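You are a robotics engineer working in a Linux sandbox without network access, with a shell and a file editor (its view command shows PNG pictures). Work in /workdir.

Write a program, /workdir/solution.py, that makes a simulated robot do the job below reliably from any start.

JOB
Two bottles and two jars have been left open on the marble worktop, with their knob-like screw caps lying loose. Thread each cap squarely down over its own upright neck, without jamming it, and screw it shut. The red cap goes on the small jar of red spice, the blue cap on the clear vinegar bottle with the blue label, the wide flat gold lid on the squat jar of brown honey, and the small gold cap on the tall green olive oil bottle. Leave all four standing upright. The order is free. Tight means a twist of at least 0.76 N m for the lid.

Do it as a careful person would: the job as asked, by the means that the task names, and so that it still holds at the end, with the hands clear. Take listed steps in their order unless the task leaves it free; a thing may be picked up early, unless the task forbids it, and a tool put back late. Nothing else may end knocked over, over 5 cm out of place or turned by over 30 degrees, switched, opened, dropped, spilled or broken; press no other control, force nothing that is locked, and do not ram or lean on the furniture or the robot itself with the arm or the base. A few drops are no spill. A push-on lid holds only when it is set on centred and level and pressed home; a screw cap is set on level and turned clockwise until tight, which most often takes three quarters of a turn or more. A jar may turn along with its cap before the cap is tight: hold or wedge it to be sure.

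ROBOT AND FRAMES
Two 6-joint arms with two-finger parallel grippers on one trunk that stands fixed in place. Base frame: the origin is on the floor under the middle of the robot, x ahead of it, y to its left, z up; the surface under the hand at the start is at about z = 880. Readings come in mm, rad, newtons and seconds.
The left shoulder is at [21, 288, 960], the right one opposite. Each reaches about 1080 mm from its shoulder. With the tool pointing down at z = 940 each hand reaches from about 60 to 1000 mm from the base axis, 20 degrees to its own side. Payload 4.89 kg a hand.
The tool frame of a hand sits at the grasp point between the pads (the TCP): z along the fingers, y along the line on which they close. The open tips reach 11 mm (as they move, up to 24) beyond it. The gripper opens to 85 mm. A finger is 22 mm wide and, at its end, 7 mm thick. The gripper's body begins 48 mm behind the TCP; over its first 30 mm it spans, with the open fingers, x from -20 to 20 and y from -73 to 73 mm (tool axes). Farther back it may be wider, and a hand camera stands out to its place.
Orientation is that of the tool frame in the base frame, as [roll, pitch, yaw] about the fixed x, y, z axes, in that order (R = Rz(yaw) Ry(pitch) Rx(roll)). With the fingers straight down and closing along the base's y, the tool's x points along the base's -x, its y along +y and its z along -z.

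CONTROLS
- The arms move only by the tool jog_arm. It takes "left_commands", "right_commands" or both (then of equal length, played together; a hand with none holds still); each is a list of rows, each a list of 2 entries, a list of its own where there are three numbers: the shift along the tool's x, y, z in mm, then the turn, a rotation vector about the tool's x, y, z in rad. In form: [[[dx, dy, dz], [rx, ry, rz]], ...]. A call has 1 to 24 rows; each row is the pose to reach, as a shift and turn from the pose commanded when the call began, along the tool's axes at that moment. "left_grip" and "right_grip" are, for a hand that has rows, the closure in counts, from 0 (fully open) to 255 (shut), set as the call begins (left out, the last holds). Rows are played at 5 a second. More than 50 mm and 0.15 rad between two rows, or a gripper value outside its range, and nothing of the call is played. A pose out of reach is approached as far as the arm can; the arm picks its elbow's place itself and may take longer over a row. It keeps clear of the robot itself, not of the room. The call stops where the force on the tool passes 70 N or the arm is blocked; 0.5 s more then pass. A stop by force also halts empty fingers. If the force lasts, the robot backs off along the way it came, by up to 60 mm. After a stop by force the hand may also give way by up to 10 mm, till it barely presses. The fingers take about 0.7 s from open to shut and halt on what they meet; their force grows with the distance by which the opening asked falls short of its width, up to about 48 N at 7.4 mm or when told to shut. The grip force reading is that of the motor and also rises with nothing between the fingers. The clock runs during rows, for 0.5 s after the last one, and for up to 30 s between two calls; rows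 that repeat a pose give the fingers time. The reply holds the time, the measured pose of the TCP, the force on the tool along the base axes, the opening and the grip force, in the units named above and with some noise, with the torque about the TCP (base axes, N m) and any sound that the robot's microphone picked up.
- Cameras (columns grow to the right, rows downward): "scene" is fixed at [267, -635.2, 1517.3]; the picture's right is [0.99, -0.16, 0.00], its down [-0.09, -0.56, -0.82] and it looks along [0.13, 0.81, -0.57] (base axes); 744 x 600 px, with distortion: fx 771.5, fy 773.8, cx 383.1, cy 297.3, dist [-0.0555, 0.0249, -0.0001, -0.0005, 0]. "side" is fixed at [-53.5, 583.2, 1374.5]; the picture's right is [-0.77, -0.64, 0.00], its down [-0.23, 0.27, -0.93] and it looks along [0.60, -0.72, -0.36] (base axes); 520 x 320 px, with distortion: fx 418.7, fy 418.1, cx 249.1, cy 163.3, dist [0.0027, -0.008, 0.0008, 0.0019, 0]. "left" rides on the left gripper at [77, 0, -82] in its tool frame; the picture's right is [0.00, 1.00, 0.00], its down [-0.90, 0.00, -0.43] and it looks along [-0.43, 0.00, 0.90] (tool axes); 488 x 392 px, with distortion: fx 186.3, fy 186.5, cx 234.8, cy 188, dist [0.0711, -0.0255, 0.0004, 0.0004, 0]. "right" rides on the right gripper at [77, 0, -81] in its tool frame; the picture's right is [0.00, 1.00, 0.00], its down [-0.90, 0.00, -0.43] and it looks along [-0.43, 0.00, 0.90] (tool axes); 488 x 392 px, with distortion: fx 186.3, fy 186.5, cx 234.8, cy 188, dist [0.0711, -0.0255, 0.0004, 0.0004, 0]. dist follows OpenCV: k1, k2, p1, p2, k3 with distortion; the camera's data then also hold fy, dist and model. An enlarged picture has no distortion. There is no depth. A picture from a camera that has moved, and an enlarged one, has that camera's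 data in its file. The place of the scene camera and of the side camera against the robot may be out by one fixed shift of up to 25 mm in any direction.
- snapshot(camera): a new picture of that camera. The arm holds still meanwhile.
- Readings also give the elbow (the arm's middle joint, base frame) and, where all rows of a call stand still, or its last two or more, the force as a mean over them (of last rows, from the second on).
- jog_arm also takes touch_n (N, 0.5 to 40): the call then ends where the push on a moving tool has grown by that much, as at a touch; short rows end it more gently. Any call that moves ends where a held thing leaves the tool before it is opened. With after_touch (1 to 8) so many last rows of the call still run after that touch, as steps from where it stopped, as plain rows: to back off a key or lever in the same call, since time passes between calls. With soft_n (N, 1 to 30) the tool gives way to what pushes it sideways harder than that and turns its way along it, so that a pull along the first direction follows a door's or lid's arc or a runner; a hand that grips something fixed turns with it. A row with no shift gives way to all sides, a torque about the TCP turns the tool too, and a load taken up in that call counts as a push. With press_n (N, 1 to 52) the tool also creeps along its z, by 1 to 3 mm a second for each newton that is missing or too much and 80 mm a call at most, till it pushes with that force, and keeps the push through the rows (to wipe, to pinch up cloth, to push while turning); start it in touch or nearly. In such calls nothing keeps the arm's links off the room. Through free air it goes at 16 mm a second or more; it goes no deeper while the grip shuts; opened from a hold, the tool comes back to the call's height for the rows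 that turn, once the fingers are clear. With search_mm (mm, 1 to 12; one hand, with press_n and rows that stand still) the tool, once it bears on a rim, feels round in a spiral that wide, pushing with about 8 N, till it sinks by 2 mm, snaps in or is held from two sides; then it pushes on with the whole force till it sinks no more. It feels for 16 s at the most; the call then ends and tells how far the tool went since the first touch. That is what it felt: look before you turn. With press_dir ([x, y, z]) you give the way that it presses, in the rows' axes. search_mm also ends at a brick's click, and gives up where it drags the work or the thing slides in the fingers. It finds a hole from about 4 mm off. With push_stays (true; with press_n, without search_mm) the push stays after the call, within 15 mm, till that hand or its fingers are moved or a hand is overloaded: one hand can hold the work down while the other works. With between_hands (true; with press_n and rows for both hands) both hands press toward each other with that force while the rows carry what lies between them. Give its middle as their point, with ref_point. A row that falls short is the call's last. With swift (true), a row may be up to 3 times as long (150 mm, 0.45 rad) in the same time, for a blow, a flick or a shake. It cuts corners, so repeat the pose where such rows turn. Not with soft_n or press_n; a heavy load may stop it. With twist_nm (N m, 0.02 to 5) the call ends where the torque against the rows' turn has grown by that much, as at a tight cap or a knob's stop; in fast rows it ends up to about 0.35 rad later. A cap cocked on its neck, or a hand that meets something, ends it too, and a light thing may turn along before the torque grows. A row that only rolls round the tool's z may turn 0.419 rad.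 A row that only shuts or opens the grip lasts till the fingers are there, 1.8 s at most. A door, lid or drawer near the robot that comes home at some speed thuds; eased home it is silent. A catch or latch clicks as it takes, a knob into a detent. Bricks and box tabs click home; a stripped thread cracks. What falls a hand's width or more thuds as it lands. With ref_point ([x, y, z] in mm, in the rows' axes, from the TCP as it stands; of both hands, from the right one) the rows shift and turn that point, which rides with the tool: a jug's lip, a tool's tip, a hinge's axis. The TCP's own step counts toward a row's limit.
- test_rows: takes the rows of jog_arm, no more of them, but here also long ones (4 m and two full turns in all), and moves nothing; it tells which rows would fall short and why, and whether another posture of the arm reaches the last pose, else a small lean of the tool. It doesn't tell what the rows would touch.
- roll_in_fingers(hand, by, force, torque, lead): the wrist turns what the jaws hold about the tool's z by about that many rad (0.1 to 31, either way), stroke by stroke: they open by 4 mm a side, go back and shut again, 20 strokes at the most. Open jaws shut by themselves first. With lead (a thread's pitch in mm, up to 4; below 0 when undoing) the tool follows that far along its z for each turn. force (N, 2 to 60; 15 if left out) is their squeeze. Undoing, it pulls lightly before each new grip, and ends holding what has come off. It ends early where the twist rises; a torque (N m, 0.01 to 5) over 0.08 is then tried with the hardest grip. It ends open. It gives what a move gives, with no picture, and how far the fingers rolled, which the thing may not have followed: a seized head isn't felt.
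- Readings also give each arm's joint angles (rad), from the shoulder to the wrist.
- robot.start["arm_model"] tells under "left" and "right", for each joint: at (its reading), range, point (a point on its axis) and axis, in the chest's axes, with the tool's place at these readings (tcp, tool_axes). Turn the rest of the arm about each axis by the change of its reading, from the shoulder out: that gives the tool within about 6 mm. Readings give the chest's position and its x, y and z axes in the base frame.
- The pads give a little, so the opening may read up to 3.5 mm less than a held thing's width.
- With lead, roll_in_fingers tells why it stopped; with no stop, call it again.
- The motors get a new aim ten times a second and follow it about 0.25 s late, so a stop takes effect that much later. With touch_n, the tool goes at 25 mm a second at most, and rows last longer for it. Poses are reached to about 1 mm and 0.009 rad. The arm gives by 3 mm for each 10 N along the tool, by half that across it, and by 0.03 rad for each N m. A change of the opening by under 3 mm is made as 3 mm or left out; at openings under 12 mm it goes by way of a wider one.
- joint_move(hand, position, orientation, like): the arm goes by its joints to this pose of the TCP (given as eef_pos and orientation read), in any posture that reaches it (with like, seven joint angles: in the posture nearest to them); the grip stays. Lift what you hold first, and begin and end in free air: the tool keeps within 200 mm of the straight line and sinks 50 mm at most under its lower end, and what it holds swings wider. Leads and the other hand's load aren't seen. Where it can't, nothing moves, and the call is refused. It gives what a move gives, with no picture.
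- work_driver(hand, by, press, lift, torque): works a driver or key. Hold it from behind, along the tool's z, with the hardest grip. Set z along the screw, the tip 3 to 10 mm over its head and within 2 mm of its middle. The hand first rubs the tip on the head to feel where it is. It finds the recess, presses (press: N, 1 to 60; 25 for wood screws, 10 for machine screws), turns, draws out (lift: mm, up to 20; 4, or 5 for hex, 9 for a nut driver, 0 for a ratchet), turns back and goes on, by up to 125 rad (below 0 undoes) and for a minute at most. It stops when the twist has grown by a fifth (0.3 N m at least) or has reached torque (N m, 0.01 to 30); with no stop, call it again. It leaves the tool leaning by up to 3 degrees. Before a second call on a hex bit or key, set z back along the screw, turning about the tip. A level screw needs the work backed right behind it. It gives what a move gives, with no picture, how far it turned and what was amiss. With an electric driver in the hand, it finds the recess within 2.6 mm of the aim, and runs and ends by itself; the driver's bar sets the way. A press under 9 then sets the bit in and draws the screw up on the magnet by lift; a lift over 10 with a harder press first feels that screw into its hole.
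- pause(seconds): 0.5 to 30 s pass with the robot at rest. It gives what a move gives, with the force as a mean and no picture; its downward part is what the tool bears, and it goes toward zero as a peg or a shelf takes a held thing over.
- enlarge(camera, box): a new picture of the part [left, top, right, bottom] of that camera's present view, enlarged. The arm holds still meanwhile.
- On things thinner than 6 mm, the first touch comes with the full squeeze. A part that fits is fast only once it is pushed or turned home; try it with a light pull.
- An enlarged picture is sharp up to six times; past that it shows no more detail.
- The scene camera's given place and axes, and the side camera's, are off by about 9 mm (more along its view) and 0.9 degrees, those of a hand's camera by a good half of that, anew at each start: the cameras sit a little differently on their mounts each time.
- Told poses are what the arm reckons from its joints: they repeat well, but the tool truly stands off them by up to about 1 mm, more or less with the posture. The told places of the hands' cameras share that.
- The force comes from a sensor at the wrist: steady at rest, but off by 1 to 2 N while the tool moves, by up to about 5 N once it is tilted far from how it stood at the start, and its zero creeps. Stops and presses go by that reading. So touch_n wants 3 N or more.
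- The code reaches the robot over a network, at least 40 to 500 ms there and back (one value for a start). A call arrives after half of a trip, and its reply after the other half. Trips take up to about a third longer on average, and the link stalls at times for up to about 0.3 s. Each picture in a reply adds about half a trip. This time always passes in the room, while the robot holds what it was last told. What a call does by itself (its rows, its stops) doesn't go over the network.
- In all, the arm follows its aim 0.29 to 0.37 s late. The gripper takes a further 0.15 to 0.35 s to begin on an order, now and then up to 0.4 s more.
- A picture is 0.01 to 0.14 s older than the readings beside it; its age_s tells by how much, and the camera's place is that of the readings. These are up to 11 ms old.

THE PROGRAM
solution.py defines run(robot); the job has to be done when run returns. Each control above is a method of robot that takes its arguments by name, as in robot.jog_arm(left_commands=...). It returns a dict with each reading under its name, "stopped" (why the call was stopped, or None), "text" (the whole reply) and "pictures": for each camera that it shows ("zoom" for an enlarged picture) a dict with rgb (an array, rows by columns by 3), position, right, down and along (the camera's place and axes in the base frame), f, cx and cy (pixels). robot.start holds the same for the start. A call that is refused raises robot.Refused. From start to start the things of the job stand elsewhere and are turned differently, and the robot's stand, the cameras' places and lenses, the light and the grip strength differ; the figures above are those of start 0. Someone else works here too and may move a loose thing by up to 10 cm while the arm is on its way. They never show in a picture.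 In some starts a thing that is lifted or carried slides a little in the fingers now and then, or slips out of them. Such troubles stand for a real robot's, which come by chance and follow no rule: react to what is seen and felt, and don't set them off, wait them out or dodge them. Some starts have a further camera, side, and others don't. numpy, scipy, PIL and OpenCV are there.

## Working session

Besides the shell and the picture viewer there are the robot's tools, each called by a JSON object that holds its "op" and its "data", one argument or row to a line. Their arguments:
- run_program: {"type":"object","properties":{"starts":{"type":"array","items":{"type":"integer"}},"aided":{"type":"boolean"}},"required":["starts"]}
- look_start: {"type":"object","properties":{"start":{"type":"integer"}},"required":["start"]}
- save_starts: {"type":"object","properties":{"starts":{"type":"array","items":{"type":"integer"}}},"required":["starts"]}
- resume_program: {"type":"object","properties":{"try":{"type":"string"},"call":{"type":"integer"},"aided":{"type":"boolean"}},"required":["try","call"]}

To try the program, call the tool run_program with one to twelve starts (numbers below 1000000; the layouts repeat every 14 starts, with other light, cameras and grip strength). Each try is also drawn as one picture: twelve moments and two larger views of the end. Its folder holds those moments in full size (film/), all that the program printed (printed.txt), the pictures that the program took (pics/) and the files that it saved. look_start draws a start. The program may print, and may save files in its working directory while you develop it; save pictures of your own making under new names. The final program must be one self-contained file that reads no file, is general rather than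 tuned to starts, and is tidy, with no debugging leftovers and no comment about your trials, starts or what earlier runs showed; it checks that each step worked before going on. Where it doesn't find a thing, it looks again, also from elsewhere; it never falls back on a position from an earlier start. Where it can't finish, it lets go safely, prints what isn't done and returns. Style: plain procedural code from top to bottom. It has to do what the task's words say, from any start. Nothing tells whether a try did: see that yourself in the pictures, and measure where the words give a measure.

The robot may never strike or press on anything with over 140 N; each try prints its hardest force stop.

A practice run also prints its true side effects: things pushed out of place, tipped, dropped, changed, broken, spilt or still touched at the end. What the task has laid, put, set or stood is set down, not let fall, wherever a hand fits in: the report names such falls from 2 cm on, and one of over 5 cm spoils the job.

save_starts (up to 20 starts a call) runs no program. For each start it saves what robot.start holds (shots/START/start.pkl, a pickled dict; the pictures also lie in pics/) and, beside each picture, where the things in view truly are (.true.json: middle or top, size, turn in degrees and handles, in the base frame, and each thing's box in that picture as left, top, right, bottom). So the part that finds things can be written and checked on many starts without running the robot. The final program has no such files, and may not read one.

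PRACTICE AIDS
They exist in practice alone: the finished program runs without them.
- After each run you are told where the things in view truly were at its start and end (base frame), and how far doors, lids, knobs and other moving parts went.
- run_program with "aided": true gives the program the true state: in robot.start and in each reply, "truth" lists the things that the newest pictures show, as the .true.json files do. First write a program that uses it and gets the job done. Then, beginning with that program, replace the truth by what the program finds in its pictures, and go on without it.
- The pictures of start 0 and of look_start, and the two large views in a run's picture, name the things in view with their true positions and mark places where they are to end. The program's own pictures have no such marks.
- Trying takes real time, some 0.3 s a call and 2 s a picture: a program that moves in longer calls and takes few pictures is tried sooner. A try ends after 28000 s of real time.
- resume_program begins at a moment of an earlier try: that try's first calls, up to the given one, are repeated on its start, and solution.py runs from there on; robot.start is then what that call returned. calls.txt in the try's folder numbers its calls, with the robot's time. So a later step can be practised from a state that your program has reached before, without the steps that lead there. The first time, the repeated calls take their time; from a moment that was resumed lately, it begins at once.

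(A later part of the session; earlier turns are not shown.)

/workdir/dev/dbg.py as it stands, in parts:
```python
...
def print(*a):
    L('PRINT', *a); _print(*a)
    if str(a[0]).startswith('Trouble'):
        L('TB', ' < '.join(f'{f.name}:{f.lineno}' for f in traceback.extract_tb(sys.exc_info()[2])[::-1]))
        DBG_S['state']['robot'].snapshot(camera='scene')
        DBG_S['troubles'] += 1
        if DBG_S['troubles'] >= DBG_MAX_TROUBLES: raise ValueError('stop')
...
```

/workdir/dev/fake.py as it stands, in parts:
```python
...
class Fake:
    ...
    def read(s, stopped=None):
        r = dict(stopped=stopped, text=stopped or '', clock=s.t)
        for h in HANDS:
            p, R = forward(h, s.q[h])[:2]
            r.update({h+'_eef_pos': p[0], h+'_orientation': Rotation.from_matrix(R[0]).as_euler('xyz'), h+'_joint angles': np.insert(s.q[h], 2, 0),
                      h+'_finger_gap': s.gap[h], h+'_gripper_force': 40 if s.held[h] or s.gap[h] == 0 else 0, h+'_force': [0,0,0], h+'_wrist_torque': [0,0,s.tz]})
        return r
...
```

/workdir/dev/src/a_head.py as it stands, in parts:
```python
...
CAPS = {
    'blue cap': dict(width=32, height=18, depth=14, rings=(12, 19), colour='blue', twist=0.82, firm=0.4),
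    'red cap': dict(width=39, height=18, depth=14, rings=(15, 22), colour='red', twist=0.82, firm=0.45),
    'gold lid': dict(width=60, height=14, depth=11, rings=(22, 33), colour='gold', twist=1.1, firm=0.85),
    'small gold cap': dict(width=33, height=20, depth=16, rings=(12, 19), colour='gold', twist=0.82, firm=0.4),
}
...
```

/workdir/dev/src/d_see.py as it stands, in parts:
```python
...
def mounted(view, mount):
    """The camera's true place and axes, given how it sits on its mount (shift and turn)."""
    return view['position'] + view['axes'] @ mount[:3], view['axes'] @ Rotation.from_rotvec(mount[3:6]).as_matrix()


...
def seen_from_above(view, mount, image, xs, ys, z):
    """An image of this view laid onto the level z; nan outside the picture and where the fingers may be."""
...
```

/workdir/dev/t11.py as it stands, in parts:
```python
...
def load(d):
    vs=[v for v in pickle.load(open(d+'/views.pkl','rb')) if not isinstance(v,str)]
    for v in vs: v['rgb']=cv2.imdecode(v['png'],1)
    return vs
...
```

```bash
cd /workdir; for s in 4; do grep -v '^FIND' runs/028_start$s/log.txt | grep -v 'survey\|calibrate' | cut -c1-260 | sed -n 1,120p; done
```

```text
T spice jar=(442,-123,930,28,0) honey jar=(474,6,928,-170,0) bottle of=(449,-247,996,113,0) olive oil=(494,206,1024,177,0) gold=(380,220,890,90,0) LID=(380,100,887,90,0)
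MOUNT [-1.1065 -2.1775 -1.0826 -0.0032 -0.0009  0.0024 -0.4302]
MOUNT [ 0.4432 -0.5153 -3.367   0.0019  0.0086  0.0025 -0.3218]
C 32 38.8 rest/travel   (l F1 g85) R[386.9, -541.5, 1329.2] y-3.14 F[0.1, 0.2, 0.2] T-0.01 g85.1/0  
C 33 41.8 sight_cap/look_down/travel   L[436.6, 45.3, 974.6] y2.36 F[-0.6, -0.8, -0.5] T0.0 g85.1/0 (r F0 g85) ramekin=(790,185,903,90,0) 
C 34 None sight_cap/look_down/picture {'camera': 'left'}   
SIGHT [380.  100.5] [ 0.1 -0.1] 0.59
LIE gold lid ('upright', None) truth (380.0, 100.0, 887.0, 90.0, 0)
C 35 47.2 fetch_cap/pick_cap/come_down/travel {'left_grip': 26}  L[376.2, 97.7, 999.3] y0.21 F[-0.6, -0.3, -0.2] T0.05 g76.4/0 (r F0 g85)  
C 36 49.2 fetch_cap/pick_cap/come_down/travel {'left_grip': 26}  L[373.7, 100.2, 937.8] y0.07 F[-0.7, -0.5, -0.2] T0.07 g76.4/0 (r F0 g85)  
C 37 52.6 fetch_cap/pick_cap/come_down/glide {'touch_n': 5}  L[373.9, 100.4, 903.2] y0.07 F[-1.0, -0.1, 0.2] T0.02 g76.4/0 (r F0 g85)  
C 38 54.8 fetch_cap/pick_cap/lift_cap/shut_on/grip {'left_grip': 255}  L[373.8, 100.4, 903.3] y0.07 F[-1.1, -0.4, 0.4] T0.05 g59.3/36 (r F1 g85)  
C 39 56.4 fetch_cap/pick_cap/lift_cap/rise/glide   L[373.9, 100.2, 949.3] y0.07 F[-1.1, -0.7, -0.9] T0.07 g59.3/36 (r F0 g85) LID!(380,100,933,90,0) 
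SPOT [374.89862201 150.        ] 16
C 40 61.5 fetch_cap/put_cap_down/travel   L[372.3, 147.7, 1079.7] y1.12 F[0.3, -1.6, -1.6] T0.0 g59.3/36 (r F0 g85) LID!(371,135,1068,158,66) 
C 41 65.7 fetch_cap/put_cap_down/travel   L[372.2, 166.9, 941.6] y1.71 F[0.3, -1.2, -1.4] T-0.01 g59.3/36 (r F0 g85) LID!(375,150,935,-172,90) 
C 42 70.2 fetch_cap/put_cap_down/set_down/glide {'touch_n': 4}  L[372.6, 166.8, 915.6] y1.71 F[0.9, -1.8, -0.5] T-0.03 g59.3/36 (r F0 g85) LID!(375,150,909,-172,90) ["stopped in row 20 (left hand): the force on the tool changed by as much as was asked; the com
C 43 71.5 fetch_cap/put_cap_down/set_down/grip {'left_grip': 50}  L[372.5, 166.8, 915.6] y1.71 F[0.8, -1.3, -1.0] T-0.04 g68.0/0 (r F0 g85)  
C 44 75.1 fetch_cap   L[377.4, 133.7, 916.3] y1.71 F[-1.2, 1.0, 0.9] T-0.12 g68.0/0 (r F0 g85)  
C 45 77.2 fetch_cap/lift_cap/shut_on/grip {'left_grip': 255}  L[377.4, 133.7, 916.3] y1.71 F[-1.1, 1.2, 0.8] T-0.11 g59.3/36 (r F0 g85) LID:(375,151,910,-172,90) 
C 46 78.5 fetch_cap/lift_cap/rise/glide   L[377.1, 133.8, 949.9] y1.71 F[-1.1, 1.2, 0.3] T-0.11 g59.3/36 (r F1 g85) LID!(375,151,943,-172,90) 
SPOT [374.89862201 150.        ] 16
C 47 83.7 fetch_cap/put_cap_down/travel   L[375.7, 150.2, 1139.5] y1.85 F[0.9, -0.6, -1.3] T-0.07 g59.3/36 (r F0 g85) LID!(370,150,1122,-165,151) 
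C 48 88.6 fetch_cap/put_cap_down/travel   L[373.5, 156.0, 928.1] y1.71 F[0.3, -1.4, -1.0] T0.0 g59.3/36 (r F0 g85) LID!(375,149,911,-166,180) 
C 49 93.0 fetch_cap/put_cap_down/set_down/glide {'touch_n': 4}  L[373.7, 156.1, 903.9] y1.72 F[0.4, -1.3, 0.2] T0.02 g59.3/36 (r F0 g85) LID!(375,149,887,-166,180) ["stopped in row 19 (left hand): the force on the tool changed by as much as was asked; the comm
C 50 94.4 fetch_cap/put_cap_down/set_down/grip {'left_grip': 50}  L[373.7, 156.1, 903.9] y1.72 F[0.1, -1.0, -1.0] T0.02 g68.0/0 (r F0 g85)  
C 51 98.5 withdraw/rise/glide   L[373.0, 155.6, 1209.9] y1.72 F[0.5, -1.0, -1.7] T-0.03 g68.0/0 (r F0 g85)  
C 52 100.0 withdraw/rest/swing {'hand': 'left', 'like': [-0.44, -0.4, 1.63, 1.23, 1.18, -1.16]}  L[432.1, 345.7, 1258.6] y2.45 F[0.0, -1.2, -1.0] T0.03 g68.0/0 (r F0 g85)  
C 53 101.4 withdraw/rest/swing {'hand': 'left', 'like': [-0.75, -0.27, 1.3, 1.03, 1.57, -0.75]}  L[387.3, 541.4, 1329.8] y3.14 F[0.1, -0.7, -1.4] T0.0 g68.0/0 (r F0 g85)  
C 63 112.1 rest/travel   (l F1 g85) R[387.0, -541.1, 1329.3] y-3.14 F[0.4, 0.0, 0.0] T-0.01 g85.1/0  
C 64 117.0 sight_cap/look_down/travel   L[378.1, 300.9, 980.7] y-1.57 F[0.0, -0.7, -0.1] T-0.01 g85.1/0 (r F1 g85) kitchen s=(700,520,889,90,0) 
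C 65 None sight_cap/look_down/picture {'camera': 'left'}   
SIGHT [378.6 220.4] [-1.6 -1.3] 0.35
LIE small gold cap ('upright', None) truth (380.0, 220.0, 890.0, 90.0, 0)
C 66 120.3 pick_cap/come_down/travel {'left_grip': 108}  L[377.2, 230.1, 941.6] y-1.45 F[0.2, -0.7, -1.1] T0.0 g49.0/0 (r F0 g85)  
C 67 123.7 pick_cap/come_down/glide {'touch_n': 5}  L[377.4, 230.4, 906.5] y-1.45 F[0.2, -0.8, -1.3] T0.0 g49.0/0 (r F0 g85)  
C 68 126.0 pick_cap/lift_cap/shut_on/grip {'left_grip': 255}  L[377.4, 230.4, 906.5] y-1.45 F[0.3, -0.9, -1.0] T-0.01 g32.3/36 (r F0 g85) gold:(379,220,890,90,0) 
C 69 127.5 pick_cap/lift_cap/rise/glide   L[377.2, 230.5, 949.9] y-1.45 F[0.3, -0.8, -2.1] T-0.02 g32.3/36 (r F0 g85) gold!(379,220,933,90,0) 
SPOT [349.89862201  75.        ] 19
C 70 134.2 put_cap_down/travel   L[358.1, 123.1, 1140.2] y-1.68 F[-0.1, 1.0, -0.2] T0.02 g32.3/35 (r F0 g85) gold!(352,132,1124,49,62) 
C 71 139.2 put_cap_down/travel   L[345.9, 59.0, 931.6] y-1.82 F[-0.8, 0.9, 1.3] T-0.11 g32.3/36 (r F1 g85) gold!(350,75,921,-13,90) 
C 72 140.4 put_cap_down/travel   L[345.9, 59.0, 931.8] y-1.82 F[-1.1, 0.9, 1.2] T-0.14 g32.3/36 (r F0 g85)  
C 73 144.9 put_cap_down/set_down/glide {'touch_n': 4}  L[346.1, 58.6, 906.5] y-1.82 F[-1.5, 1.3, 1.8] T-0.19 g32.3/36 (r F0 g85) gold!(350,75,896,-14,90) ["stopped in row 20 (left hand): the force on the tool changed by as much as was asked; the commanded pose
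C 74 146.3 put_cap_down/set_down/grip {'left_grip': 131}  L[346.1, 58.6, 906.5] y-1.82 F[-1.4, 1.4, 1.2] T-0.18 g41.4/0 (r F0 g85) gold:(351,74,896,-14,90) 
C 75 150.4 withdraw/rise/glide   L[346.0, 58.6, 1209.3] y-1.82 F[-1.5, 0.6, 0.2] T-0.18 g41.4/0 (r F0 g85)  
C 76 152.1 withdraw/rest/swing {'hand': 'left', 'like': [0.57, 0.12, 1.22, 0.91, 2.05, 1.77]}  L[410.0, 165.5, 1232.1] y-2.16 F[-1.2, 0.5, 0.4] T-0.11 g41.4/0 (r F1 g85)  
C 77 153.8 withdraw/rest/swing {'hand': 'left', 'like': [0.24, 0.02, 1.24, 0.94, 1.93, 1.14]}  L[440.8, 274.6, 1255.5] y-2.34 F[-1.0, 0.6, 0.6] T-0.06 g41.4/0 (r F0 g85)  
C 78 155.4 withdraw/rest/swing {'hand': 'left', 'like': [-0.09, -0.07, 1.26, 0.97, 1.81, 0.51]}  L[443.6, 376.2, 1279.0] y-2.56 F[-0.3, -0.3, -0.3] T-0.04 g41.4/0 (r F0 g85)  
C 79 157.1 withdraw/rest/swing {'hand': 'left', 'like': [-0.42, -0.17, 1.28, 1.0, 1.69, -0.12]}  L[423.2, 466.9, 1303.9] y-2.84 F[0.0, -0.8, -0.1] T-0.04 g41.4/0 (r F0 g85)  
C 80 158.7 withdraw/rest/swing {'hand': 'left', 'like': [-0.75, -0.27, 1.3, 1.03, 1.57, -0.75]}  L[386.9, 541.7, 1329.8] y-3.14 F[-0.2, -1.4, -0.6] T-0.01 g41.4/0 (r F0 g85)  
C 90 169.5 rest/travel   (l F1 g85) R[387.0, -540.3, 1329.5] y-3.14 F[-0.2, -0.1, -0.2] T0.0 g85.1/0  
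C 91 172.7 sight_cap/look_down/travel   L[415.0, 81.6, 974.8] y2.09 F[-0.1, -0.3, 0.4] T0.0 g85.1/0 (r F0 g85)  
C 92 None sight_cap/look_down/picture {'camera': 'left'}   
SIGHT [375.  149.3] [ 0.6 -0.3] 0.61
UNLIKE gold lid 0.203 first round 0.59
LIE gold lid ('upside down', None) truth (375.0, 149.0, 887.0, -166.0, 180)
C 93 177.1 fetch_cap/pick_cap/come_down/travel {'left_grip': 26}  L[373.0, 142.9, 938.4] y1.29 F[-1.7, 1.1, 1.4] T-0.19 g76.0/0 (r F0 g85)  
C 94 180.4 fetch_cap/pick_cap/come_down/glide {'touch_n': 5}  L[372.9, 142.9, 903.6] y1.29 F[-1.0, 0.6, 1.6] T-0.11 g76.0/0 (r F0 g85)  
C 95 182.5 fetch_cap/pick_cap/lift_cap/shut_on/grip {'left_grip': 255}  L[372.9, 142.8, 903.7] y1.29 F[-1.0, 0.8, 2.0] T-0.12 g59.3/36 (r F0 g85)  
C 96 184.1 fetch_cap/pick_cap/lift_cap/rise/glide   L[373.2, 142.8, 949.6] y1.29 F[-1.4, 0.6, -0.1] T-0.16 g59.3/36 (r F0 g85) LID!(375,149,933,-166,180) 
SPOT [349.89862201  50.        ] 16
C 97 191.6 fetch_cap/put_cap_down/travel   L[349.1, 66.3, 941.4] y1.62 F[0.6, -1.2, -0.7] T-0.03 g59.3/36 (r F0 g85) LID!(350,49,935,-177,90) 
C 98 192.7 fetch_cap/put_cap_down/travel   L[349.1, 66.3, 941.5] y1.62 F[0.7, -0.9, -0.9] T-0.05 g59.3/36 (r F0 g85)  
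C 99 197.4 fetch_cap/put_cap_down/set_down/glide {'touch_n': 4}  L[349.4, 66.2, 915.8] y1.61 F[1.5, -0.8, -0.2] T-0.11 g59.3/35 (r F0 g85) LID!(350,49,909,-177,90) ["stopped in row 20 (left hand): the force on the tool changed by as much as was asked; the comm
C 100 198.7 fetch_cap/put_cap_down/set_down/grip {'left_grip': 50}  L[349.4, 66.3, 915.8] y1.61 F[0.8, -0.6, -1.1] T-0.07 g68.0/0 (r F0 g85) LID:(355,49,910,-177,90) 
C 101 202.3 fetch_cap   L[350.5, 33.7, 916.5] y1.62 F[-1.2, 1.7, 1.2] T-0.12 g68.0/0 (r F0 g85) LID!(353,21,898,-135,157) red:(371,-13,889,90,0) 
C 102 204.4 fetch_cap/lift_cap/shut_on/grip {'left_grip': 255}  L[350.8, 33.3, 917.8] y1.62 F[-1.2, 2.3, 5.0] T-0.14 g0.0/26 (r F0 g85) LID!(327,27,894,-155,166) 
PRINT Trouble: the fingers missed the gold lid
TB shut_on:984 < lift_cap:1023 < fetch_cap:1066 < next_step:1486 < one_round:1344 < run:1355
C 103 None print {'camera': 'scene'}   ['taken']
C 104 206.3 withdraw/grip {'left_grip': 219}  L[350.8, 33.2, 918.0] y1.62 F[-1.4, 1.1, 0.4] T-0.15 g12.2/0 (r F0 g85) LID:(325,24,887,-152,180) 
C 105 210.3 withdraw/rise/glide   L[350.8, 34.2, 1209.3] y1.62 F[-1.2, 1.1, 0.7] T-0.14 g12.2/0 (r F0 g85)  
C 106 211.9 withdraw/rest/swing {'hand': 'left', 'like': [0.33, 0.16, 1.08, 0.8, 1.87, -0.58]}  L[447.3, 223.1, 1254.7] y2.16 F[-0.4, 0.3, 0.2] T-0.04 g12.2/0 (r F0 g85)  
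C 107 213.4 withdraw/rest/swing {'hand': 'left', 'like': [-0.21, -0.05, 1.19, 0.91, 1.72, -0.67]}  L[449.2, 403.5, 1294.0] y2.67 F[-0.1, -0.5, -0.5] T-0.05 g12.2/0 (r F0 g85)  
C 108 215.0 withdraw/rest/swing {'hand': 'left', 'like': [-0.75, -0.27, 1.3, 1.03, 1.57, -0.75]}  L[387.7, 542.2, 1329.2] y3.14 F[-0.1, -0.5, -1.0] T-0.02 g12.2/0 (r F0 g85)  
C 118 227.3 rest/travel   L[387.1, 542.1, 1328.9] y3.14 F[-0.1, -1.1, -0.6] T-0.01 g85.1/0 (r F0 g85)  
C 119 231.5 sight_cap/look_down/travel   (l F1 g85) R[369.3, 67.5, 975.2] y-1.57 F[-0.3, -0.2, 0.5] T0.02 g85.1/0  
C 120 None sight_cap/look_down/picture {'camera': 'right'}   
SIGHT [370.8 -11.9] [0.1 0.1] 0.6
LIE red cap ('upright', None) truth (371.0, -13.0, 889.0, 90.0, 0)
C 121 235.7 pick_cap/come_down/travel {'right_grip': 89}  (l F1 g85) R[362.6, -4.9, 940.4] y-0.73 F[-0.2, 2.1, 0.2] T-0.15 g55.1/0  
C 122 236.9 pick_cap/come_down/settle/glide   (l F1 g85) R[364.0, -6.1, 941.2] y-0.73 F[-0.2, 2.3, 0.2] T-0.16 g55.1/0  
C 123 240.2 pick_cap/come_down/glide {'touch_n': 5}  (l F1 g85) R[364.2, -5.9, 905.6] y-0.73 F[-0.2, 1.8, 0.3] T-0.12 g55.1/0  
C 124 242.3 pick_cap/lift_cap/shut_on/grip {'right_grip': 255}  (l F1 g85) R[364.2, -5.9, 905.6] y-0.73 F[0.0, 1.8, 0.2] T-0.13 g38.8/36 red:(371,-12,889,90,0) 
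C 125 243.8 pick_cap/lift_cap/rise/glide   (l F1 g85) R[364.1, -6.1, 950.4] y-0.74 F[-0.1, 1.9, -0.5] T-0.16 g38.8/36 red!(371,-12,934,90,1) 
SPOT [ 374.89862201 -350.        ] 24
C 126 253.1 put_cap_down/travel   (l F1 g85) R[375.6, -184.3, 1160.1] y-0.68 F[-0.1, 0.4, 0.2] T-0.02 g38.8/36 red!(365,-188,1144,80,54) 
C 127 258.0 put_cap_down/travel   (l F1 g85) R[388.1, -361.8, 993.6] y-0.76 F[0.9, 0.3, 0.9] T0.01 g38.8/36 red!(376,-350,984,47,90) 
C 128 260.1 put_cap_down/travel   (l F1 g85) R[388.0, -361.9, 933.5] y-0.76 F[0.9, 0.7, 1.0] T0.06 g38.8/35 red!(376,-350,924,47,90) 
C 129 264.6 put_cap_down/set_down/glide {'touch_n': 4}  (l F1 g85) R[388.3, -361.9, 909.4] y-0.76 F[0.8, 0.4, 1.7] T0.02 g38.8/36 red!(376,-350,900,47,90) ["stopped in row 20 (right hand): the force on the tool changed by as much as was asked; the commanded po
C 130 265.9 put_cap_down/set_down/grip {'right_grip': 113}  (l F1 g85) R[388.3, -361.9, 909.4] y-0.76 F[0.6, 0.6, 0.8] T0.03 g47.5/0  
C 131 270.1 withdraw/rise/glide   (l F1 g85) R[388.1, -361.9, 1209.6] y-0.76 F[1.0, 0.5, 0.1] T0.03 g47.5/0  
C 132 271.6 withdraw/rest/swing {'hand': 'right', 'like': [-0.51, -0.11, 1.42, 0.74, 1.4, -2.37]}  (l F1 g85) R[397.7, -408.0, 1229.3] y-1.42 F[0.2, 0.2, 0.6] T-0.03 g47.5/0  
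C 133 273.2 withdraw/rest/swing {'hand': 'right', 'like': [-0.59, -0.16, 1.38, 0.84, 1.46, -1.83]}  (l F1 g85) R[401.6, -454.0, 1255.3] y-1.97 F[0.6, -0.1, 0.5] T-0.02 g47.5/0  
C 134 274.8 withdraw/rest/swing {'hand': 'right', 'like': [-0.67, -0.22, 1.34, 0.93, 1.51, -1.29]}  (l F1 g85) R[398.7, -499.3, 1288.4] y-2.53 F[0.7, 0.0, 0.1] T-0.01 g47.5/0  
C 135 276.3 withdraw/rest/swing {'hand': 'right', 'like': [-0.75, -0.27, 1.3, 1.03, 1.57, -0.75]}  (l F1 g85) R[387.3, -541.9, 1329.5] y-3.14 F[0.5, 0.1, -0.2] T-0.02 g47.5/0  
C 145 286.8 rest/travel   (l F1 g85) R[387.0, -541.7, 1329.0] y-3.14 F[-0.2, 0.3, 0.1] T0.0 g85.1/0  
C 146 290.0 sight_cap/look_down/travel   L[403.9, 27.2, 974.3] y3.14 F[-0.2, -0.1, -0.3] T0.0 g85.1/0 (r F0 g85)  
C 147 None sight_cap/look_down/picture {'camera': 'left'}   
SIGHT [325.3  24.8] [-0.1 -0.8] 0.58
UNLIKE gold lid 0.176 first round 0.59
LIE gold lid ('upside down', None) truth (325.0, 24.0, 887.0, -152.0, 180)
C 148 295.4 fetch_cap/pick_cap/come_down/travel {'left_grip': 26}  L[324.4, 18.5, 937.6] y1.54 F[-1.8, 1.9, 1.1] T-0.2 g76.0/0 (r F0 g85)  
C 149 296.5 fetch_cap/pick_cap/come_down/settle/glide   L[324.4, 18.6, 937.7] y1.54 F[-1.4, 1.5, 1.0] T-0.16 g76.0/0 (r F0 g85)  
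C 150 297.7 fetch_cap/pick_cap/come_down/settle/glide   L[325.2, 18.0, 939.0] y1.53 F[-1.3, 1.5, 0.9] T-0.16 g76.0/0 (r F0 g85)  
C 151 298.9 fetch_cap/pick_cap/come_down/settle/glide   L[325.2, 18.1, 937.9] y1.54 F[-1.3, 1.3, 0.8] T-0.15 g76.0/0 (r F0 g85)  
C 152 302.2 fetch_cap/pick_cap/come_down/glide {'touch_n': 5}  L[325.3, 18.3, 903.0] y1.54 F[-1.6, 0.7, 0.9] T-0.16 g76.0/0 (r F0 g85)  
C 153 304.3 fetch_cap/pick_cap/lift_cap/shut_on/grip {'left_grip': 255}  L[325.4, 18.2, 903.1] y1.54 F[-1.9, 0.6, 1.1] T-0.2 g59.3/36 (r F0 g85) LID:(326,25,887,-152,180) 
C 154 305.9 fetch_cap/pick_cap/lift_cap/rise/glide   L[325.6, 18.0, 949.5] y1.54 F[-1.3, 1.2, 0.6] T-0.16 g59.3/36 (r F0 g85) LID!(326,24,934,-152,180) 
SPOT [374.89862201 250.        ] 16
C 155 311.0 fetch_cap/put_cap_down/travel   L[352.1, 142.2, 1179.4] y1.42 F[-0.1, 0.3, 0.1] T-0.01 g59.3/36 (r F1 g85) LID!(342,137,1166,-154,126) 
C 156 315.9 fetch_cap/put_cap_down/travel   L[380.1, 265.4, 988.0] y1.28 F[0.7, -1.0, -1.1] T-0.1 g59.3/36 (r F1 g85) LID!(376,250,982,164,90) 
C 157 317.7 fetch_cap/put_cap_down/travel   L[380.0, 265.7, 940.8] y1.28 F[0.7, -1.1, -0.8] T-0.09 g59.3/35 (r F0 g85) LID!(375,250,934,164,90) 
C 158 322.1 fetch_cap/put_cap_down/set_down/glide {'touch_n': 4}  L[379.8, 265.6, 915.9] y1.28 F[0.6, -0.7, 0.1] T-0.05 g59.3/36 (r F1 g85) LID!(375,250,909,164,90) ["stopped in row 19 (left hand): the force on the tool changed by as much as was asked; the com
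C 159 323.5 fetch_cap/put_cap_down/set_down/grip {'left_grip': 50}  L[379.8, 265.6, 915.9] y1.28 F[0.6, -0.9, -0.9] T-0.07 g68.4/0 (r F1 g85) LID!(365,224,895,163,165) 
C 160 327.0 fetch_cap   L[370.1, 234.6, 916.7] y1.29 F[-1.7, 1.5, 1.1] T-0.21 g68.4/0 (r F0 g85) LID:(365,226,887,160,180) 
C 161 328.8 fetch_cap/lift_cap/shut_on/grip {'left_grip': 255}  L[370.2, 234.0, 918.0] y1.29 F[-3.0, 0.8, 6.3] T-0.19 g0.0/26 (r F0 g85) LID!(388,219,887,159,180) 
PRINT Trouble: the fingers missed the gold lid
TB shut_on:984 < lift_cap:1023 < fetch_cap:1066 < next_step:1486 < one_round:1344 < run:1355
C 162 None print {'camera': 'scene'}   ['taken']
```

```bash
cd /workdir; for s in 4 7 12 20; do echo == $s; grep -v '^FIND' runs/028_start$s/log.txt | grep -v 'survey\|calibrate' | grep -B4 -A1 'fell short\|no clear way\|slipped' | cut -c1-520 | head -34; done; grep -h 'UNLIKE\|^LIE\|BOX' runs/028_start*/log.txt | cut -c1-150
```

```text
== 4
C 236 474.7 fetch_cap/put_cap_down/travel   (l F1 g85) R[360.8, 161.4, 930.3] y-0.90 F[1.1, 0.6, 0.9] T0.06 g31.2/36 blue!(350,175,919,39,90) 
C 237 479.0 fetch_cap/put_cap_down/set_down/glide {'touch_n': 4}  (l F1 g85) R[360.7, 161.2, 907.2] y-0.90 F[0.7, 0.8, 2.3] T0.03 g31.2/36 blue!(350,175,896,39,90) ["stopped in row 19 (right hand): the force on the tool changed by as much as was asked; the commanded pose now lies on the row's line, as far along as the tool got"]
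C 238 480.2 fetch_cap/put_cap_down/set_down/grip {'right_grip': 135}  (l F1 g85) R[360.7, 161.2, 907.2] y-0.90 F[0.9, 0.6, 1.3] T0.05 g40.3/0 blue:(353,177,896,39,90) 
C 239 483.5 fetch_cap   (l F1 g85) R[339.9, 187.7, 906.4] y-0.90 F[0.2, 1.3, 0.7] T-0.11 g39.9/0  ['right hand out of reach, approached as far as the arm can: row 13 (row 13: the arm would meet the other arm; short by 2.0 mm and 0.052 rad)']
PRINT Trouble: an arm fell short of its pose
TB play:253 < fetch_cap:1064 < next_step:1486 < one_round:1344 < run:1355
C 240 None print {'camera': 'scene'}   ['taken']
C 241 485.8 withdraw/rise/glide   (l F1 g85) R[339.7, 187.8, 1034.4] y-0.90 F[0.1, 1.5, -0.2] T-0.13 g40.3/0  ['right hand out of reach, approached as far as the arm can: row 7 (row 7: the arm would meet the other arm; short by 5.0 mm and 0.0 rad)']
PRINT Trouble: an arm fell short of its pose
TB play:253 < glide:270 < rise:991 < withdraw:1183 < one_round:1334 < run:1355
C 242 None print {'camera': 'scene'}   ['taken']
C 243 486.9 withdraw/rise/glide   (l F1 g85) R[339.7, 187.9, 1034.3] y-0.90 F[0.0, 2.0, -0.1] T-0.16 g40.3/0  ['right hand out of reach, approached as far as the arm can: row 1 (row 1: the arm would meet the other arm; short by 19.0 mm and 0.0 rad)']
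PRINT Trouble: an arm fell short of its pose
TB play:253 < glide:270 < rise:991 < withdraw:1183 < one_round:1334 < run:1355
C 244 None print {'camera': 'scene'}   ['taken']
C 245 488.0 withdraw/rise/glide   (l F1 g85) R[339.7, 187.9, 1034.3] y-0.90 F[0.0, 1.6, -0.1] T-0.14 g40.3/0  ['right hand out of reach, approached as far as the arm can: row 1 (row 1: the arm would meet the other arm; short by 19.0 mm and 0.0 rad)']
PRINT Trouble: an arm fell short of its pose
TB play:253 < glide:270 < rise:991 < withdraw:1183 < one_round:1334 < run:1355
C 246 None print {'camera': 'scene'}   ['taken']
C 247 489.0 withdraw/rise/glide   (l F1 g85) R[339.7, 187.9, 1034.3] y-0.90 F[0.6, 1.7, -0.1] T-0.19 g40.3/0  ['right hand out of reach, approached as far as the arm can: row 1 (row 1: the arm would meet the other arm; short by 19.0 mm and 0.0 rad)']
PRINT Trouble: an arm fell short of its pose
TB play:253 < glide:270 < rise:991 < withdraw:1183 < one_round:1334 < run:1355
C 248 None print {'camera': 'scene'}   ['taken']
C 249 490.1 withdraw/rise/glide   (l F1 g85) R[339.7, 187.9, 1034.3] y-0.90 F[0.3, 1.7, -0.2] T-0.16 g40.3/0  ['right hand out of reach, approached as far as the arm can: row 1 (row 1: the arm would meet the other arm; short by 19.0 mm and 0.0 rad)']
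PRINT Trouble: an arm fell short of its pose
TB play:253 < glide:270 < rise:991 < withdraw:1183 < one_round:1334 < run:1355
C 250 None print {'camera': 'scene'}   ['taken']
C 251 491.2 withdraw/rise/glide   (l F1 g85) R[339.7, 187.9, 1034.3] y-0.90 F[0.1, 1.8, -0.1] T-0.16 g40.3/0  ['right hand out of reach, approached as far as the arm can: row 1 (row 1: the arm would meet the other arm; short by 19.0 mm and 0.0 rad)']
PRINT Trouble: an arm fell short of its pose
TB play:253 < glide:270 < rise:991 < withdraw:1183 < one_round:1334 < run:1355
C 252 None print {'camera': 'scene'}   ['taken']
C 253 492.2 withdraw/rise/glide   (l F1 g85) R[339.7, 187.9, 1034.3] y-0.90 F[0.3, 1.6, 0.0] T-0.15 g40.3/0  ['right hand out of reach, approached as far as the arm can: row 1 (row 1: the arm would meet the other arm; short by 19.0 mm and 0.0 rad)']
PRINT Trouble: an arm fell short of its pose
TB play:253 < glide:270 < rise:991 < withdraw:1183 < one_round:1334 < run:1355
== 7
C 70 138.8 pick_cap/come_down/glide {'touch_n': 5}  L[378.1, 280.9, 906.2] y-1.44 F[-2.9, 1.2, 2.8] T0.31 g49.2/0 (r F1 g85)  ['head pan, tilt: [0.012, 0.857]']
C 71 140.3 pick_cap/lift_cap/shut_on/grip {'left_grip': 255}  L[378.1, 280.8, 906.3] y-1.44 F[-3.0, 0.9, 3.1] T0.31 g32.5/38 (r F1 g85)  ['head pan, tilt: [0.012, 0.857]']
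C 72 142.0 pick_cap/lift_cap/rise/glide   L[377.9, 281.1, 949.9] y-1.44 F[-2.5, 1.3, 2.2] T0.24 g32.5/38 (r F1 g85) gold!(380,270,934,90,0) ['head pan, tilt: [0.012, 0.857]']
SPOT [ 374.58487343 -200.        ] 22
PRINT Trouble: there is no clear way for the left hand
TB travel:329 < put_cap_down:1044 < next_step:1484 < one_round:1344 < run:1355
--
C 108 213.0 fetch_cap/pick_cap/come_down/glide {'touch_n': 5}  L[369.7, 49.2, 905.8] y-1.58 F[-2.6, 1.5, 3.2] T0.3 g55.2/0 (r F1 g85)  ['head pan, tilt: [0.012, 0.857]']
C 109 214.7 fetch_cap/pick_cap/lift_cap/shut_on/grip {'left_grip': 255}  L[369.6, 49.2, 906.1] y-1.58 F[-3.1, 1.3, 3.3] T0.33 g38.8/38 (r F1 g85)  ['head pan, tilt: [0.012, 0.857]']
C 110 216.4 fetch_cap/pick_cap/lift_cap/rise/glide   L[369.9, 49.4, 950.2] y-1.58 F[-2.9, 1.0, 2.2] T0.3 g38.8/38 (r F1 g85) red!(370,40,933,90,0) ['head pan, tilt: [0.012, 0.857]']
SPOT [ 349.58487343 -175.        ] 16
PRINT Trouble: there is no clear way for the left hand
TB travel:329 < put_cap_down:1044 < fetch_cap:1062 < next_step:1486 < one_round:1344 < run:1355
--
C 258 546.2 fetch_cap/pick_cap/come_down/glide {'touch_n': 5}  (l F1 g85) R[349.8, -255.9, 906.0] y1.52 F[-1.8, 0.8, 0.5] T-0.11 g49.2/0  ['head pan, tilt: [0.012, 0.857]']
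C 259 548.3 fetch_cap/pick_cap/lift_cap/shut_on/grip {'right_grip': 255}  (l F0 g85) R[349.8, -255.9, 906.0] y1.52 F[-2.0, 0.8, 0.5] T-0.12 g35.2/38 gold:(350,-250,896,-13,89) ['head pan, tilt: [0.012, 0.857]']
C 260 550.0 fetch_cap/pick_cap/lift_cap/rise/glide   (l F1 g85) R[350.0, -255.7, 949.5] y1.52 F[-1.2, 0.7, -0.5] T-0.05 g35.2/37 gold!(350,-250,940,-13,89) ['head pan, tilt: [0.012, 0.857]']
SPOT [349.58487343 200.        ] 18
PRINT Trouble: there is no clear way for the right hand
TB travel:329 < put_cap_down:1044 < fetch_cap:1062 < next_step:1486 < one_round:1344 < run:1355
--
C 389 841.0 fetch_cap/pick_cap/lift_cap/rise/glide   L[386.2, 167.9, 950.0] y-1.31 F[-2.8, 1.1, 2.1] T0.25 g58.4/38 (r F0 g85) LID!(388,161,933,5,180) ['head pan, tilt: [0.012, 0.857]']
SPOT [ 374.58487343 -200.        ] 17
C 390 846.3 fetch_cap/put_cap_down/travel   L[382.1, 107.7, 1279.9] y-1.48 F[-2.0, 0.7, 2.1] T0.15 g58.4/38 (r F1 g85) LID!(382,105,1262,-5,166) ['head pan, tilt: [0.012, 0.857]']
C 391 851.1 fetch_cap/put_cap_down/travel   L[360.5, -208.2, 1241.2] y-2.57 F[-1.1, 3.1, 0.3] T-0.35 g58.4/38 (r F1 g85) LID!(375,-199,1235,-58,90) ['left hand out of reach, approached as far as the arm can: row 20 (row 20: the arm would meet the other arm; short by 8.0 mm and 0.0 rad)', 'head pan, tilt: [0.012, 0.857]']
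PRINT Trouble: an arm fell short of its pose
TB play:253 < travel:326 < put_cap_down:1044 < fetch_cap:1062 < next_step:1486 < one_round:1344 < run:1355
C 392 None print {'camera': 'scene'}   ['taken']
PRINT Trouble: there is no clear way for the left arm
TB swing:375 < rest:395 < withdraw:1188 < one_round:1334 < run:1355
C 393 None print {'camera': 'scene'}   ['taken']
PRINT Trouble: there is no clear way for the left arm
TB swing:375 < rest:395 < withdraw:1188 < one_round:1334 < run:1355
C 394 None print {'camera': 'scene'}   ['taken']
== 12
C 41 68.9 fetch_cap/pick_cap/lift_cap/shut_on/grip {'left_grip': 255}  L[327.5, 107.6, 903.3] y-1.23 F[-1.0, 0.0, -0.8] T0.12 g59.1/43 (r F1 g85) LID:(332,100,887,90,0) 
C 42 70.7 fetch_cap/pick_cap/lift_cap/rise/glide   L[327.1, 107.2, 949.3] y-1.23 F[-0.5, 0.1, -1.5] T0.05 g59.1/43 (r F1 g85) LID!(331,100,933,90,0) 
SPOT [324.94558525 150.        ] 21
C 43 73.7 fetch_cap/put_cap_down/travel   L[326.6, 106.8, 1052.7] y-1.23 F[-0.8, 0.0, -1.2] T0.11 g6.9/0 (r F1 g85) LID!(326,58,887,74,0) ['stopped in row 6 (left hand): the held thing left the tool; the commanded pose is now the measured one']
PRINT Trouble: the gold lid has slipped out of the fingers
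TB play:251 < travel:326 < put_cap_down:1044 < fetch_cap:1062 < next_step:1486 < one_round:1344 < run:1355
--
C 244 502.8 fetch_cap/pick_cap/come_down/glide {'touch_n': 5}  (l F0 g85) R[304.0, 4.3, 903.0] y-1.74 F[-0.4, 0.7, 1.2] T0.02 g76.5/0  
C 245 505.0 fetch_cap/pick_cap/lift_cap/shut_on/grip {'right_grip': 255}  (l F0 g85) R[304.1, 4.4, 903.3] y-1.74 F[-0.2, 0.7, 1.0] T0.0 g59.7/43 LID:(303,-4,887,43,180) 
C 246 506.8 fetch_cap/pick_cap/lift_cap/rise/glide   (l F0 g85) R[303.8, 4.2, 949.7] y-1.74 F[-0.2, 1.3, -0.4] T-0.01 g59.7/42 LID!(302,-4,933,43,180) 
SPOT [324.94558525 175.        ] 20
PRINT Trouble: there is no clear way for the right hand
TB travel:329 < put_cap_down:1044 < fetch_cap:1062 < next_step:1486 < one_round:1344 < run:1355
== 20
TB shut_on:984 < lift_cap:1023 < fetch_cap:1066 < next_step:1486 < one_round:1344 < run:1355
C 45 None print {'camera': 'scene'}   ['taken']
C 46 84.1 withdraw/grip {'left_grip': 219}  L[295.0, -141.3, 916.6] y1.30 F[1.0, 0.0, -0.3] T0.08 g11.9/0 (r F1 g85)  
C 47 86.4 withdraw/rise/glide   L[294.9, -141.0, 1036.9] y1.30 F[0.4, -0.3, -0.6] T0.01 g11.9/0 (r F1 g85)  ['left hand out of reach, approached as far as the arm can: row 7 (row 7: the arm would meet the other arm; short by 16.0 mm and 0.0 rad)']
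PRINT Trouble: an arm fell short of its pose
TB play:253 < glide:270 < rise:991 < withdraw:1183 < one_round:1334 < run:1355
C 48 None print {'camera': 'scene'}   ['taken']
C 49 87.9 withdraw/rise/glide   L[294.9, -141.0, 1036.8] y1.30 F[0.5, -0.3, -0.4] T0.02 g11.9/0 (r F1 g85)  ['left hand out of reach, approached as far as the arm can: row 1 (row 1: the arm would meet the other arm; short by 19.0 mm and 0.0 rad)']
PRINT Trouble: an arm fell short of its pose
TB play:253 < glide:270 < rise:991 < withdraw:1183 < one_round:1334 < run:1355
C 50 None print {'camera': 'scene'}   ['taken']
C 51 89.4 withdraw/rise/glide   L[294.9, -141.1, 1036.8] y1.30 F[0.4, -0.8, -0.2] T0.03 g11.9/0 (r F1 g85)  ['left hand out of reach, approached as far as the arm can: row 1 (row 1: the arm would meet the other arm; short by 19.0 mm and 0.0 rad)']
PRINT Trouble: an arm fell short of its pose
TB play:253 < glide:270 < rise:991 < withdraw:1183 < one_round:1334 < run:1355
C 52 None print {'camera': 'scene'}   ['taken']
C 53 90.8 withdraw/rise/glide   L[294.9, -141.1, 1036.8] y1.30 F[0.4, -0.2, -0.3] T0.02 g11.9/0 (r F1 g85)  ['left hand out of reach, approached as far as the arm can: row 1 (row 1: the arm would meet the other arm; short by 19.0 mm and 0.0 rad)']
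PRINT Trouble: an arm fell short of its pose
TB play:253 < glide:270 < rise:991 < withdraw:1183 < one_round:1334 < run:1355
C 54 None print {'camera': 'scene'}   ['taken']
C 55 92.3 withdraw/rise/glide   L[294.9, -141.1, 1036.8] y1.30 F[0.9, -0.2, -0.7] T0.06 g11.9/0 (r F1 g85)  ['left hand out of reach, approached as far as the arm can: row 1 (row 1: the arm would meet the other arm; short by 19.0 mm and 0.0 rad)']
PRINT Trouble: an arm fell short of its pose
TB play:253 < glide:270 < rise:991 < withdraw:1183 < one_round:1334 < run:1355
C 56 None print {'camera': 'scene'}   ['taken']
C 57 93.8 withdraw/rise/glide   L[294.9, -141.1, 1036.8] y1.30 F[0.9, -0.4, -0.4] T0.07 g11.9/0 (r F1 g85)  ['left hand out of reach, approached as far as the arm can: row 1 (row 1: the arm would meet the other arm; short by 19.0 mm and 0.0 rad)']
PRINT Trouble: an arm fell short of its pose
TB play:253 < glide:270 < rise:991 < withdraw:1183 < one_round:1334 < run:1355
C 58 None print {'camera': 'scene'}   ['taken']
C 59 95.3 withdraw/rise/glide   L[294.9, -141.0, 1036.8] y1.30 F[0.8, -0.3, -0.3] T0.05 g11.9/0 (r F1 g85)  ['left hand out of reach, approached as far as the arm can: row 1 (row 1: the arm would meet the other arm; short by 19.0 mm and 0.0 rad)']
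PRINT Trouble: an arm fell short of its pose
TB play:253 < glide:270 < rise:991 < withdraw:1183 < one_round:1334 < run:1355
C 60 None print {'camera': 'scene'}   ['taken']
C 61 96.7 withdraw/rise/glide   L[294.9, -141.1, 1036.8] y1.30 F[0.3, 0.0, -0.2] T0.0 g11.9/0 (r F1 g85)  ['left hand out of reach, approached as far as the arm can: row 1 (row 1: the arm would meet the other arm; short by 19.0 mm and 0.0 rad)']
PRINT Trouble: an arm fell short of its pose
TB play:253 < glide:270 < rise:991 < withdraw:1183 < one_round:1334 < run:1355
LIE gold lid ('upright', None) truth (330.0, 100.0, 887.0, 90.0, 0)
LIE small gold cap ('upright', None) truth (330.0, 220.0, 890.0, 90.0, 0)
UNLIKE gold lid 0.046 first round 0.58
LIE gold lid ('upright', None) truth (326.0, 58.0, 887.0, 74.0, 0)
LIE red cap ('upright', None) truth (320.0, -10.0, 889.0, 90.0, 0)
BOX (array([349.37423706, 115.94371033]), 56.0, np.float64(1.5707963267948966))
LIE gold lid ('on edge', np.float64(7.853981633974483)) truth (349.0, 109.0, 910.0, 36.0, 108)
UNLIKE small gold cap 0.16 first round 0.38
LIE small gold cap ('upside down', None) truth (346.0, 127.0, 896.0, -177.0, 90)
UNLIKE gold lid 0.215 first round 0.58
LIE gold lid ('upside down', None) truth (302.0, -3.0, 887.0, 43.0, 180)
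UNLIKE gold lid 0.206 first round 0.58
LIE gold lid ('upside down', None) truth (337.0, 262.0, 887.0, 19.0, 180)
UNLIKE small gold cap 0.199 first round 0.38
LIE small gold cap ('upside down', None) truth (329.0, 330.0, 896.0, -29.0, 90)
UNLIKE gold lid 0.197 first round 0.58
LIE gold lid ('upside down', None) truth (279.0, -34.0, 887.0, 18.0, 180)
LIE gold lid ('upright', None) truth (330.0, 50.0, 887.0, 90.0, 0)
LIE gold lid ('upright', None) truth (380.0, 100.0, 887.0, 90.0, 0)
LIE small gold cap ('upright', None) truth (380.0, 220.0, 890.0, 90.0, 0)
UNLIKE gold lid 0.203 first round 0.59
LIE gold lid ('upside down', None) truth (375.0, 149.0, 887.0, -166.0, 180)
LIE red cap ('upright', None) truth (371.0, -13.0, 889.0, 90.0, 0)
UNLIKE gold lid 0.176 first round 0.59
LIE gold lid ('upside down', None) truth (325.0, 24.0, 887.0, -152.0, 180)
UNLIKE small gold cap 0.162 first round 0.35
LIE small gold cap ('upside down', None) truth (351.0, 74.0, 896.0, -14.0, 90)
UNLIKE gold lid 0.201 first round 0.59
LIE gold lid ('upside down', None) truth (388.0, 219.0, 887.0, 159.0, 180)
LIE blue cap ('upright', None) truth (370.0, -150.0, 889.0, 90.0, 0)
LIE gold lid ('upright', None) truth (380.0, 150.0, 887.0, 90.0, 0)
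LIE small gold cap ('upright', None) truth (380.0, 270.0, 890.0, 90.0, 0)
LIE red cap ('upright', None) truth (370.0, 40.0, 889.0, 90.0, 0)
UNLIKE small gold cap 0.035 first round 0.36
LIE small gold cap ('upright', None) truth (396.0, -236.0, 890.0, 39.0, 0)
UNLIKE gold lid 0.177 first round 0.6
LIE gold lid ('upside down', None) truth (375.0, 199.0, 887.0, 103.0, 180)
LIE blue cap ('upright', None) truth (370.0, -100.0, 889.0, 90.0, 0)
UNLIKE gold lid 0.193 first round 0.6
LIE gold lid ('upside down', None) truth (385.0, 190.0, 887.0, 112.0, 180)
UNLIKE small gold cap 0.255 first round 0.36
LIE small gold cap ('upside down', None) truth (349.0, -250.0, 896.0, -15.0, 90)
UNLIKE red cap 0.022 first round 0.57
LIE red cap ('upright', None) truth (383.0, -181.0, 889.0, -47.0, 0)
UNLIKE gold lid 0.189 first round 0.6
LIE gold lid ('upside down', None) truth (398.0, 148.0, 887.0, 48.0, 180)
UNLIKE small gold cap 0.047 first round 0.36
LIE small gold cap ('upright', None) truth (382.0, 194.0, 890.0, -127.0, 0)
UNLIKE gold lid 0.196 first round 0.6
LIE gold lid ('upside down', None) truth (389.0, 161.0, 887.0, 5.0, 180)
```

```bash
cd /workdir/dev; cat t11.py; ls -la ../runs/02[4-8]*/views.pkl
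```

```text
import pickle,glob,sys
for f in ('a_head','b_geom','c_move','d_see'): exec(open(f'/workdir/dev/src/{f}.py').read())
np.set_printoptions(suppress=True,linewidth=200,precision=2)
def load(d):
    vs=[v for v in pickle.load(open(d+'/views.pkl','rb')) if not isinstance(v,str)]
    for v in vs: v['rgb']=cv2.imdecode(v['png'],1)
    return vs
def profile(state, view, cap, xy):
    radii, angles = np.linspace(0.1, 0.9, 17) * CAPS[cap]['width'] / 2, np.linspace(0, 2 * np.pi, 60, endpoint=False)
    ring = radii[:, None] * np.exp(1j * angles)
    points = np.stack(np.broadcast_arrays(xy[0] + ring.real, xy[1] + ring.imag, state['table'] + CAPS[cap]['height']), -1)
    pixels = project(view, state['mount'][view['hand']], points).astype(np.float32)
    levels = np.log(np.median(cv2.remap(view['rgb'], pixels, None, cv2.INTER_LINEAR), 1) + 25.0)
    return levels - levels.mean(0)
def caplooks(d):
    out=[]
    for v in load(d):
        if v['caller'] not in ('sight','looks') or not v['mount']: continue
        c=mounted(v,v['mount'][v['hand']])[0]
        for cap in CAPS:
            if cap in v['place'] and np.linalg.norm(v['place'][cap]-c[:2])<6:
                st=dict(mount=v['mount'],table=v['table'],capped=set())
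                top,rings=looks_of(st,cap)[:2]
                xy,r=ring_search(st,[v],v['place'][cap],st['table']+top,rings,12,0.25)
                out.append((cap,d,v,st,xy,r))
    return out
if __name__=='__main__':
    P={c:[] for c in CAPS}
    for d in sorted(glob.glob('/workdir/runs/01[89]*'))+['/workdir/runs/024_start29']:
        for cap,d,v,st,xy,r in caplooks(d): P[cap].append((d[-11:],r,profile(st,v,cap,xy)))
    for cap,L in P.items():
        A=np.array([p for _,_,p in L]); up=A[:-1]
        print(cap,len(L),'round',np.array([r for _,r,_ in L]))
        D=np.sqrt(((A[:,None]-A[None])**2).mean((2,3)))
        print('  up-up max',D[:-1,:-1].max().round(3),'95%',np.percentile(D[:-1,:-1],95).round(3),'inv-up min',D[-1,:-1].min().round(3))
        print('  up mean',up.mean((0,2))); print('  up sd  ',up.mean(2).std(0)); print('  inv    ',A[-1].mean(1))
-rw-r--r-- 1 agent agent  7908301 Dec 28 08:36 ../runs/024_start29/views.pkl
-rw-r--r-- 1 agent agent 26820783 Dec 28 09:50 ../runs/026_start25/views.pkl
-rw-r--r-- 1 agent agent 25802512 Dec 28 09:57 ../runs/026_start33/views.pkl
-rw-r--r-- 1 agent agent 55239190 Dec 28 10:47 ../runs/027_start12/views.pkl
-rw-r--r-- 1 agent agent 37203455 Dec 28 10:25 ../runs/027_start4/views.pkl
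-rw-r--r-- 1 agent agent 81355783 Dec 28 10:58 ../runs/027_start7/views.pkl
-rw-r--r-- 1 agent agent 32050317 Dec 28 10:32 ../runs/027_start9/views.pkl
-rw-r--r-- 1 agent agent 36551066 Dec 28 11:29 ../runs/028_start12/views.pkl
-rw-r--r-- 1 agent agent  5630979 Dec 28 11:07 ../runs/028_start20/views.pkl
-rw-r--r-- 1 agent agent 20427871 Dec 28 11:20 ../runs/028_start4/views.pkl
-rw-r--r-- 1 agent agent 32253673 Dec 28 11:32 ../runs/028_start7/views.pkl
```

```bash
cd /workdir/dev; cat > t12.py <<'E'
# gather close looks at loose caps with truth
import pickle,glob,sys
exec(open('/workdir/dev/t11.py').read().split("if __name__")[0])
KEY={'blue cap': 'blue', 'red cap': 'red', 'gold lid': 'LID', 'small gold cap': 'gold'}
out=[]
for d in sorted(glob.glob('/workdir/runs/02[678]*')):
    for v in load(d):
        if v['caller']!='look_down': continue
        c=mounted(v,v['mount'][v['hand']])[0]
        for cap in CAPS:
            if cap in v['place'] and np.linalg.norm(v['place'][cap]-c[:2])<6 and KEY[cap] in v['truth']:
                v.pop('png',None); out.append((d[-11:],cap,v,v['truth'][KEY[cap]]))
pickle.dump(out,open('caplooks.pkl','wb'))
tiles=[]
for d,cap,v,t in out:
    xy=v['place'][cap]; span=np.arange(-40,40,0.5)
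    flat=np.nan_to_num(seen_from_above(v,v['mount'][v['hand']],v['rgb'],xy[0]+span,xy[1]+span,v['table']+0.6*CAPS[cap]['width'])).astype(np.uint8).copy()
    cv2.putText(flat,f'{len(tiles)} t{t[4]:.0f} y{t[3]:.0f}',(2,12),0,0.45,(255,0,255),1)
    tiles.append(flat)
print(len(tiles))
while len(tiles)%10: tiles.append(tiles[0]*0)
cv2.imwrite('m_caps.png',np.vstack([np.hstack(tiles[i:i+10]) for i in range(0,len(tiles),10)])[...,::-1])
E
python3 t12.py
```

```text
87
```

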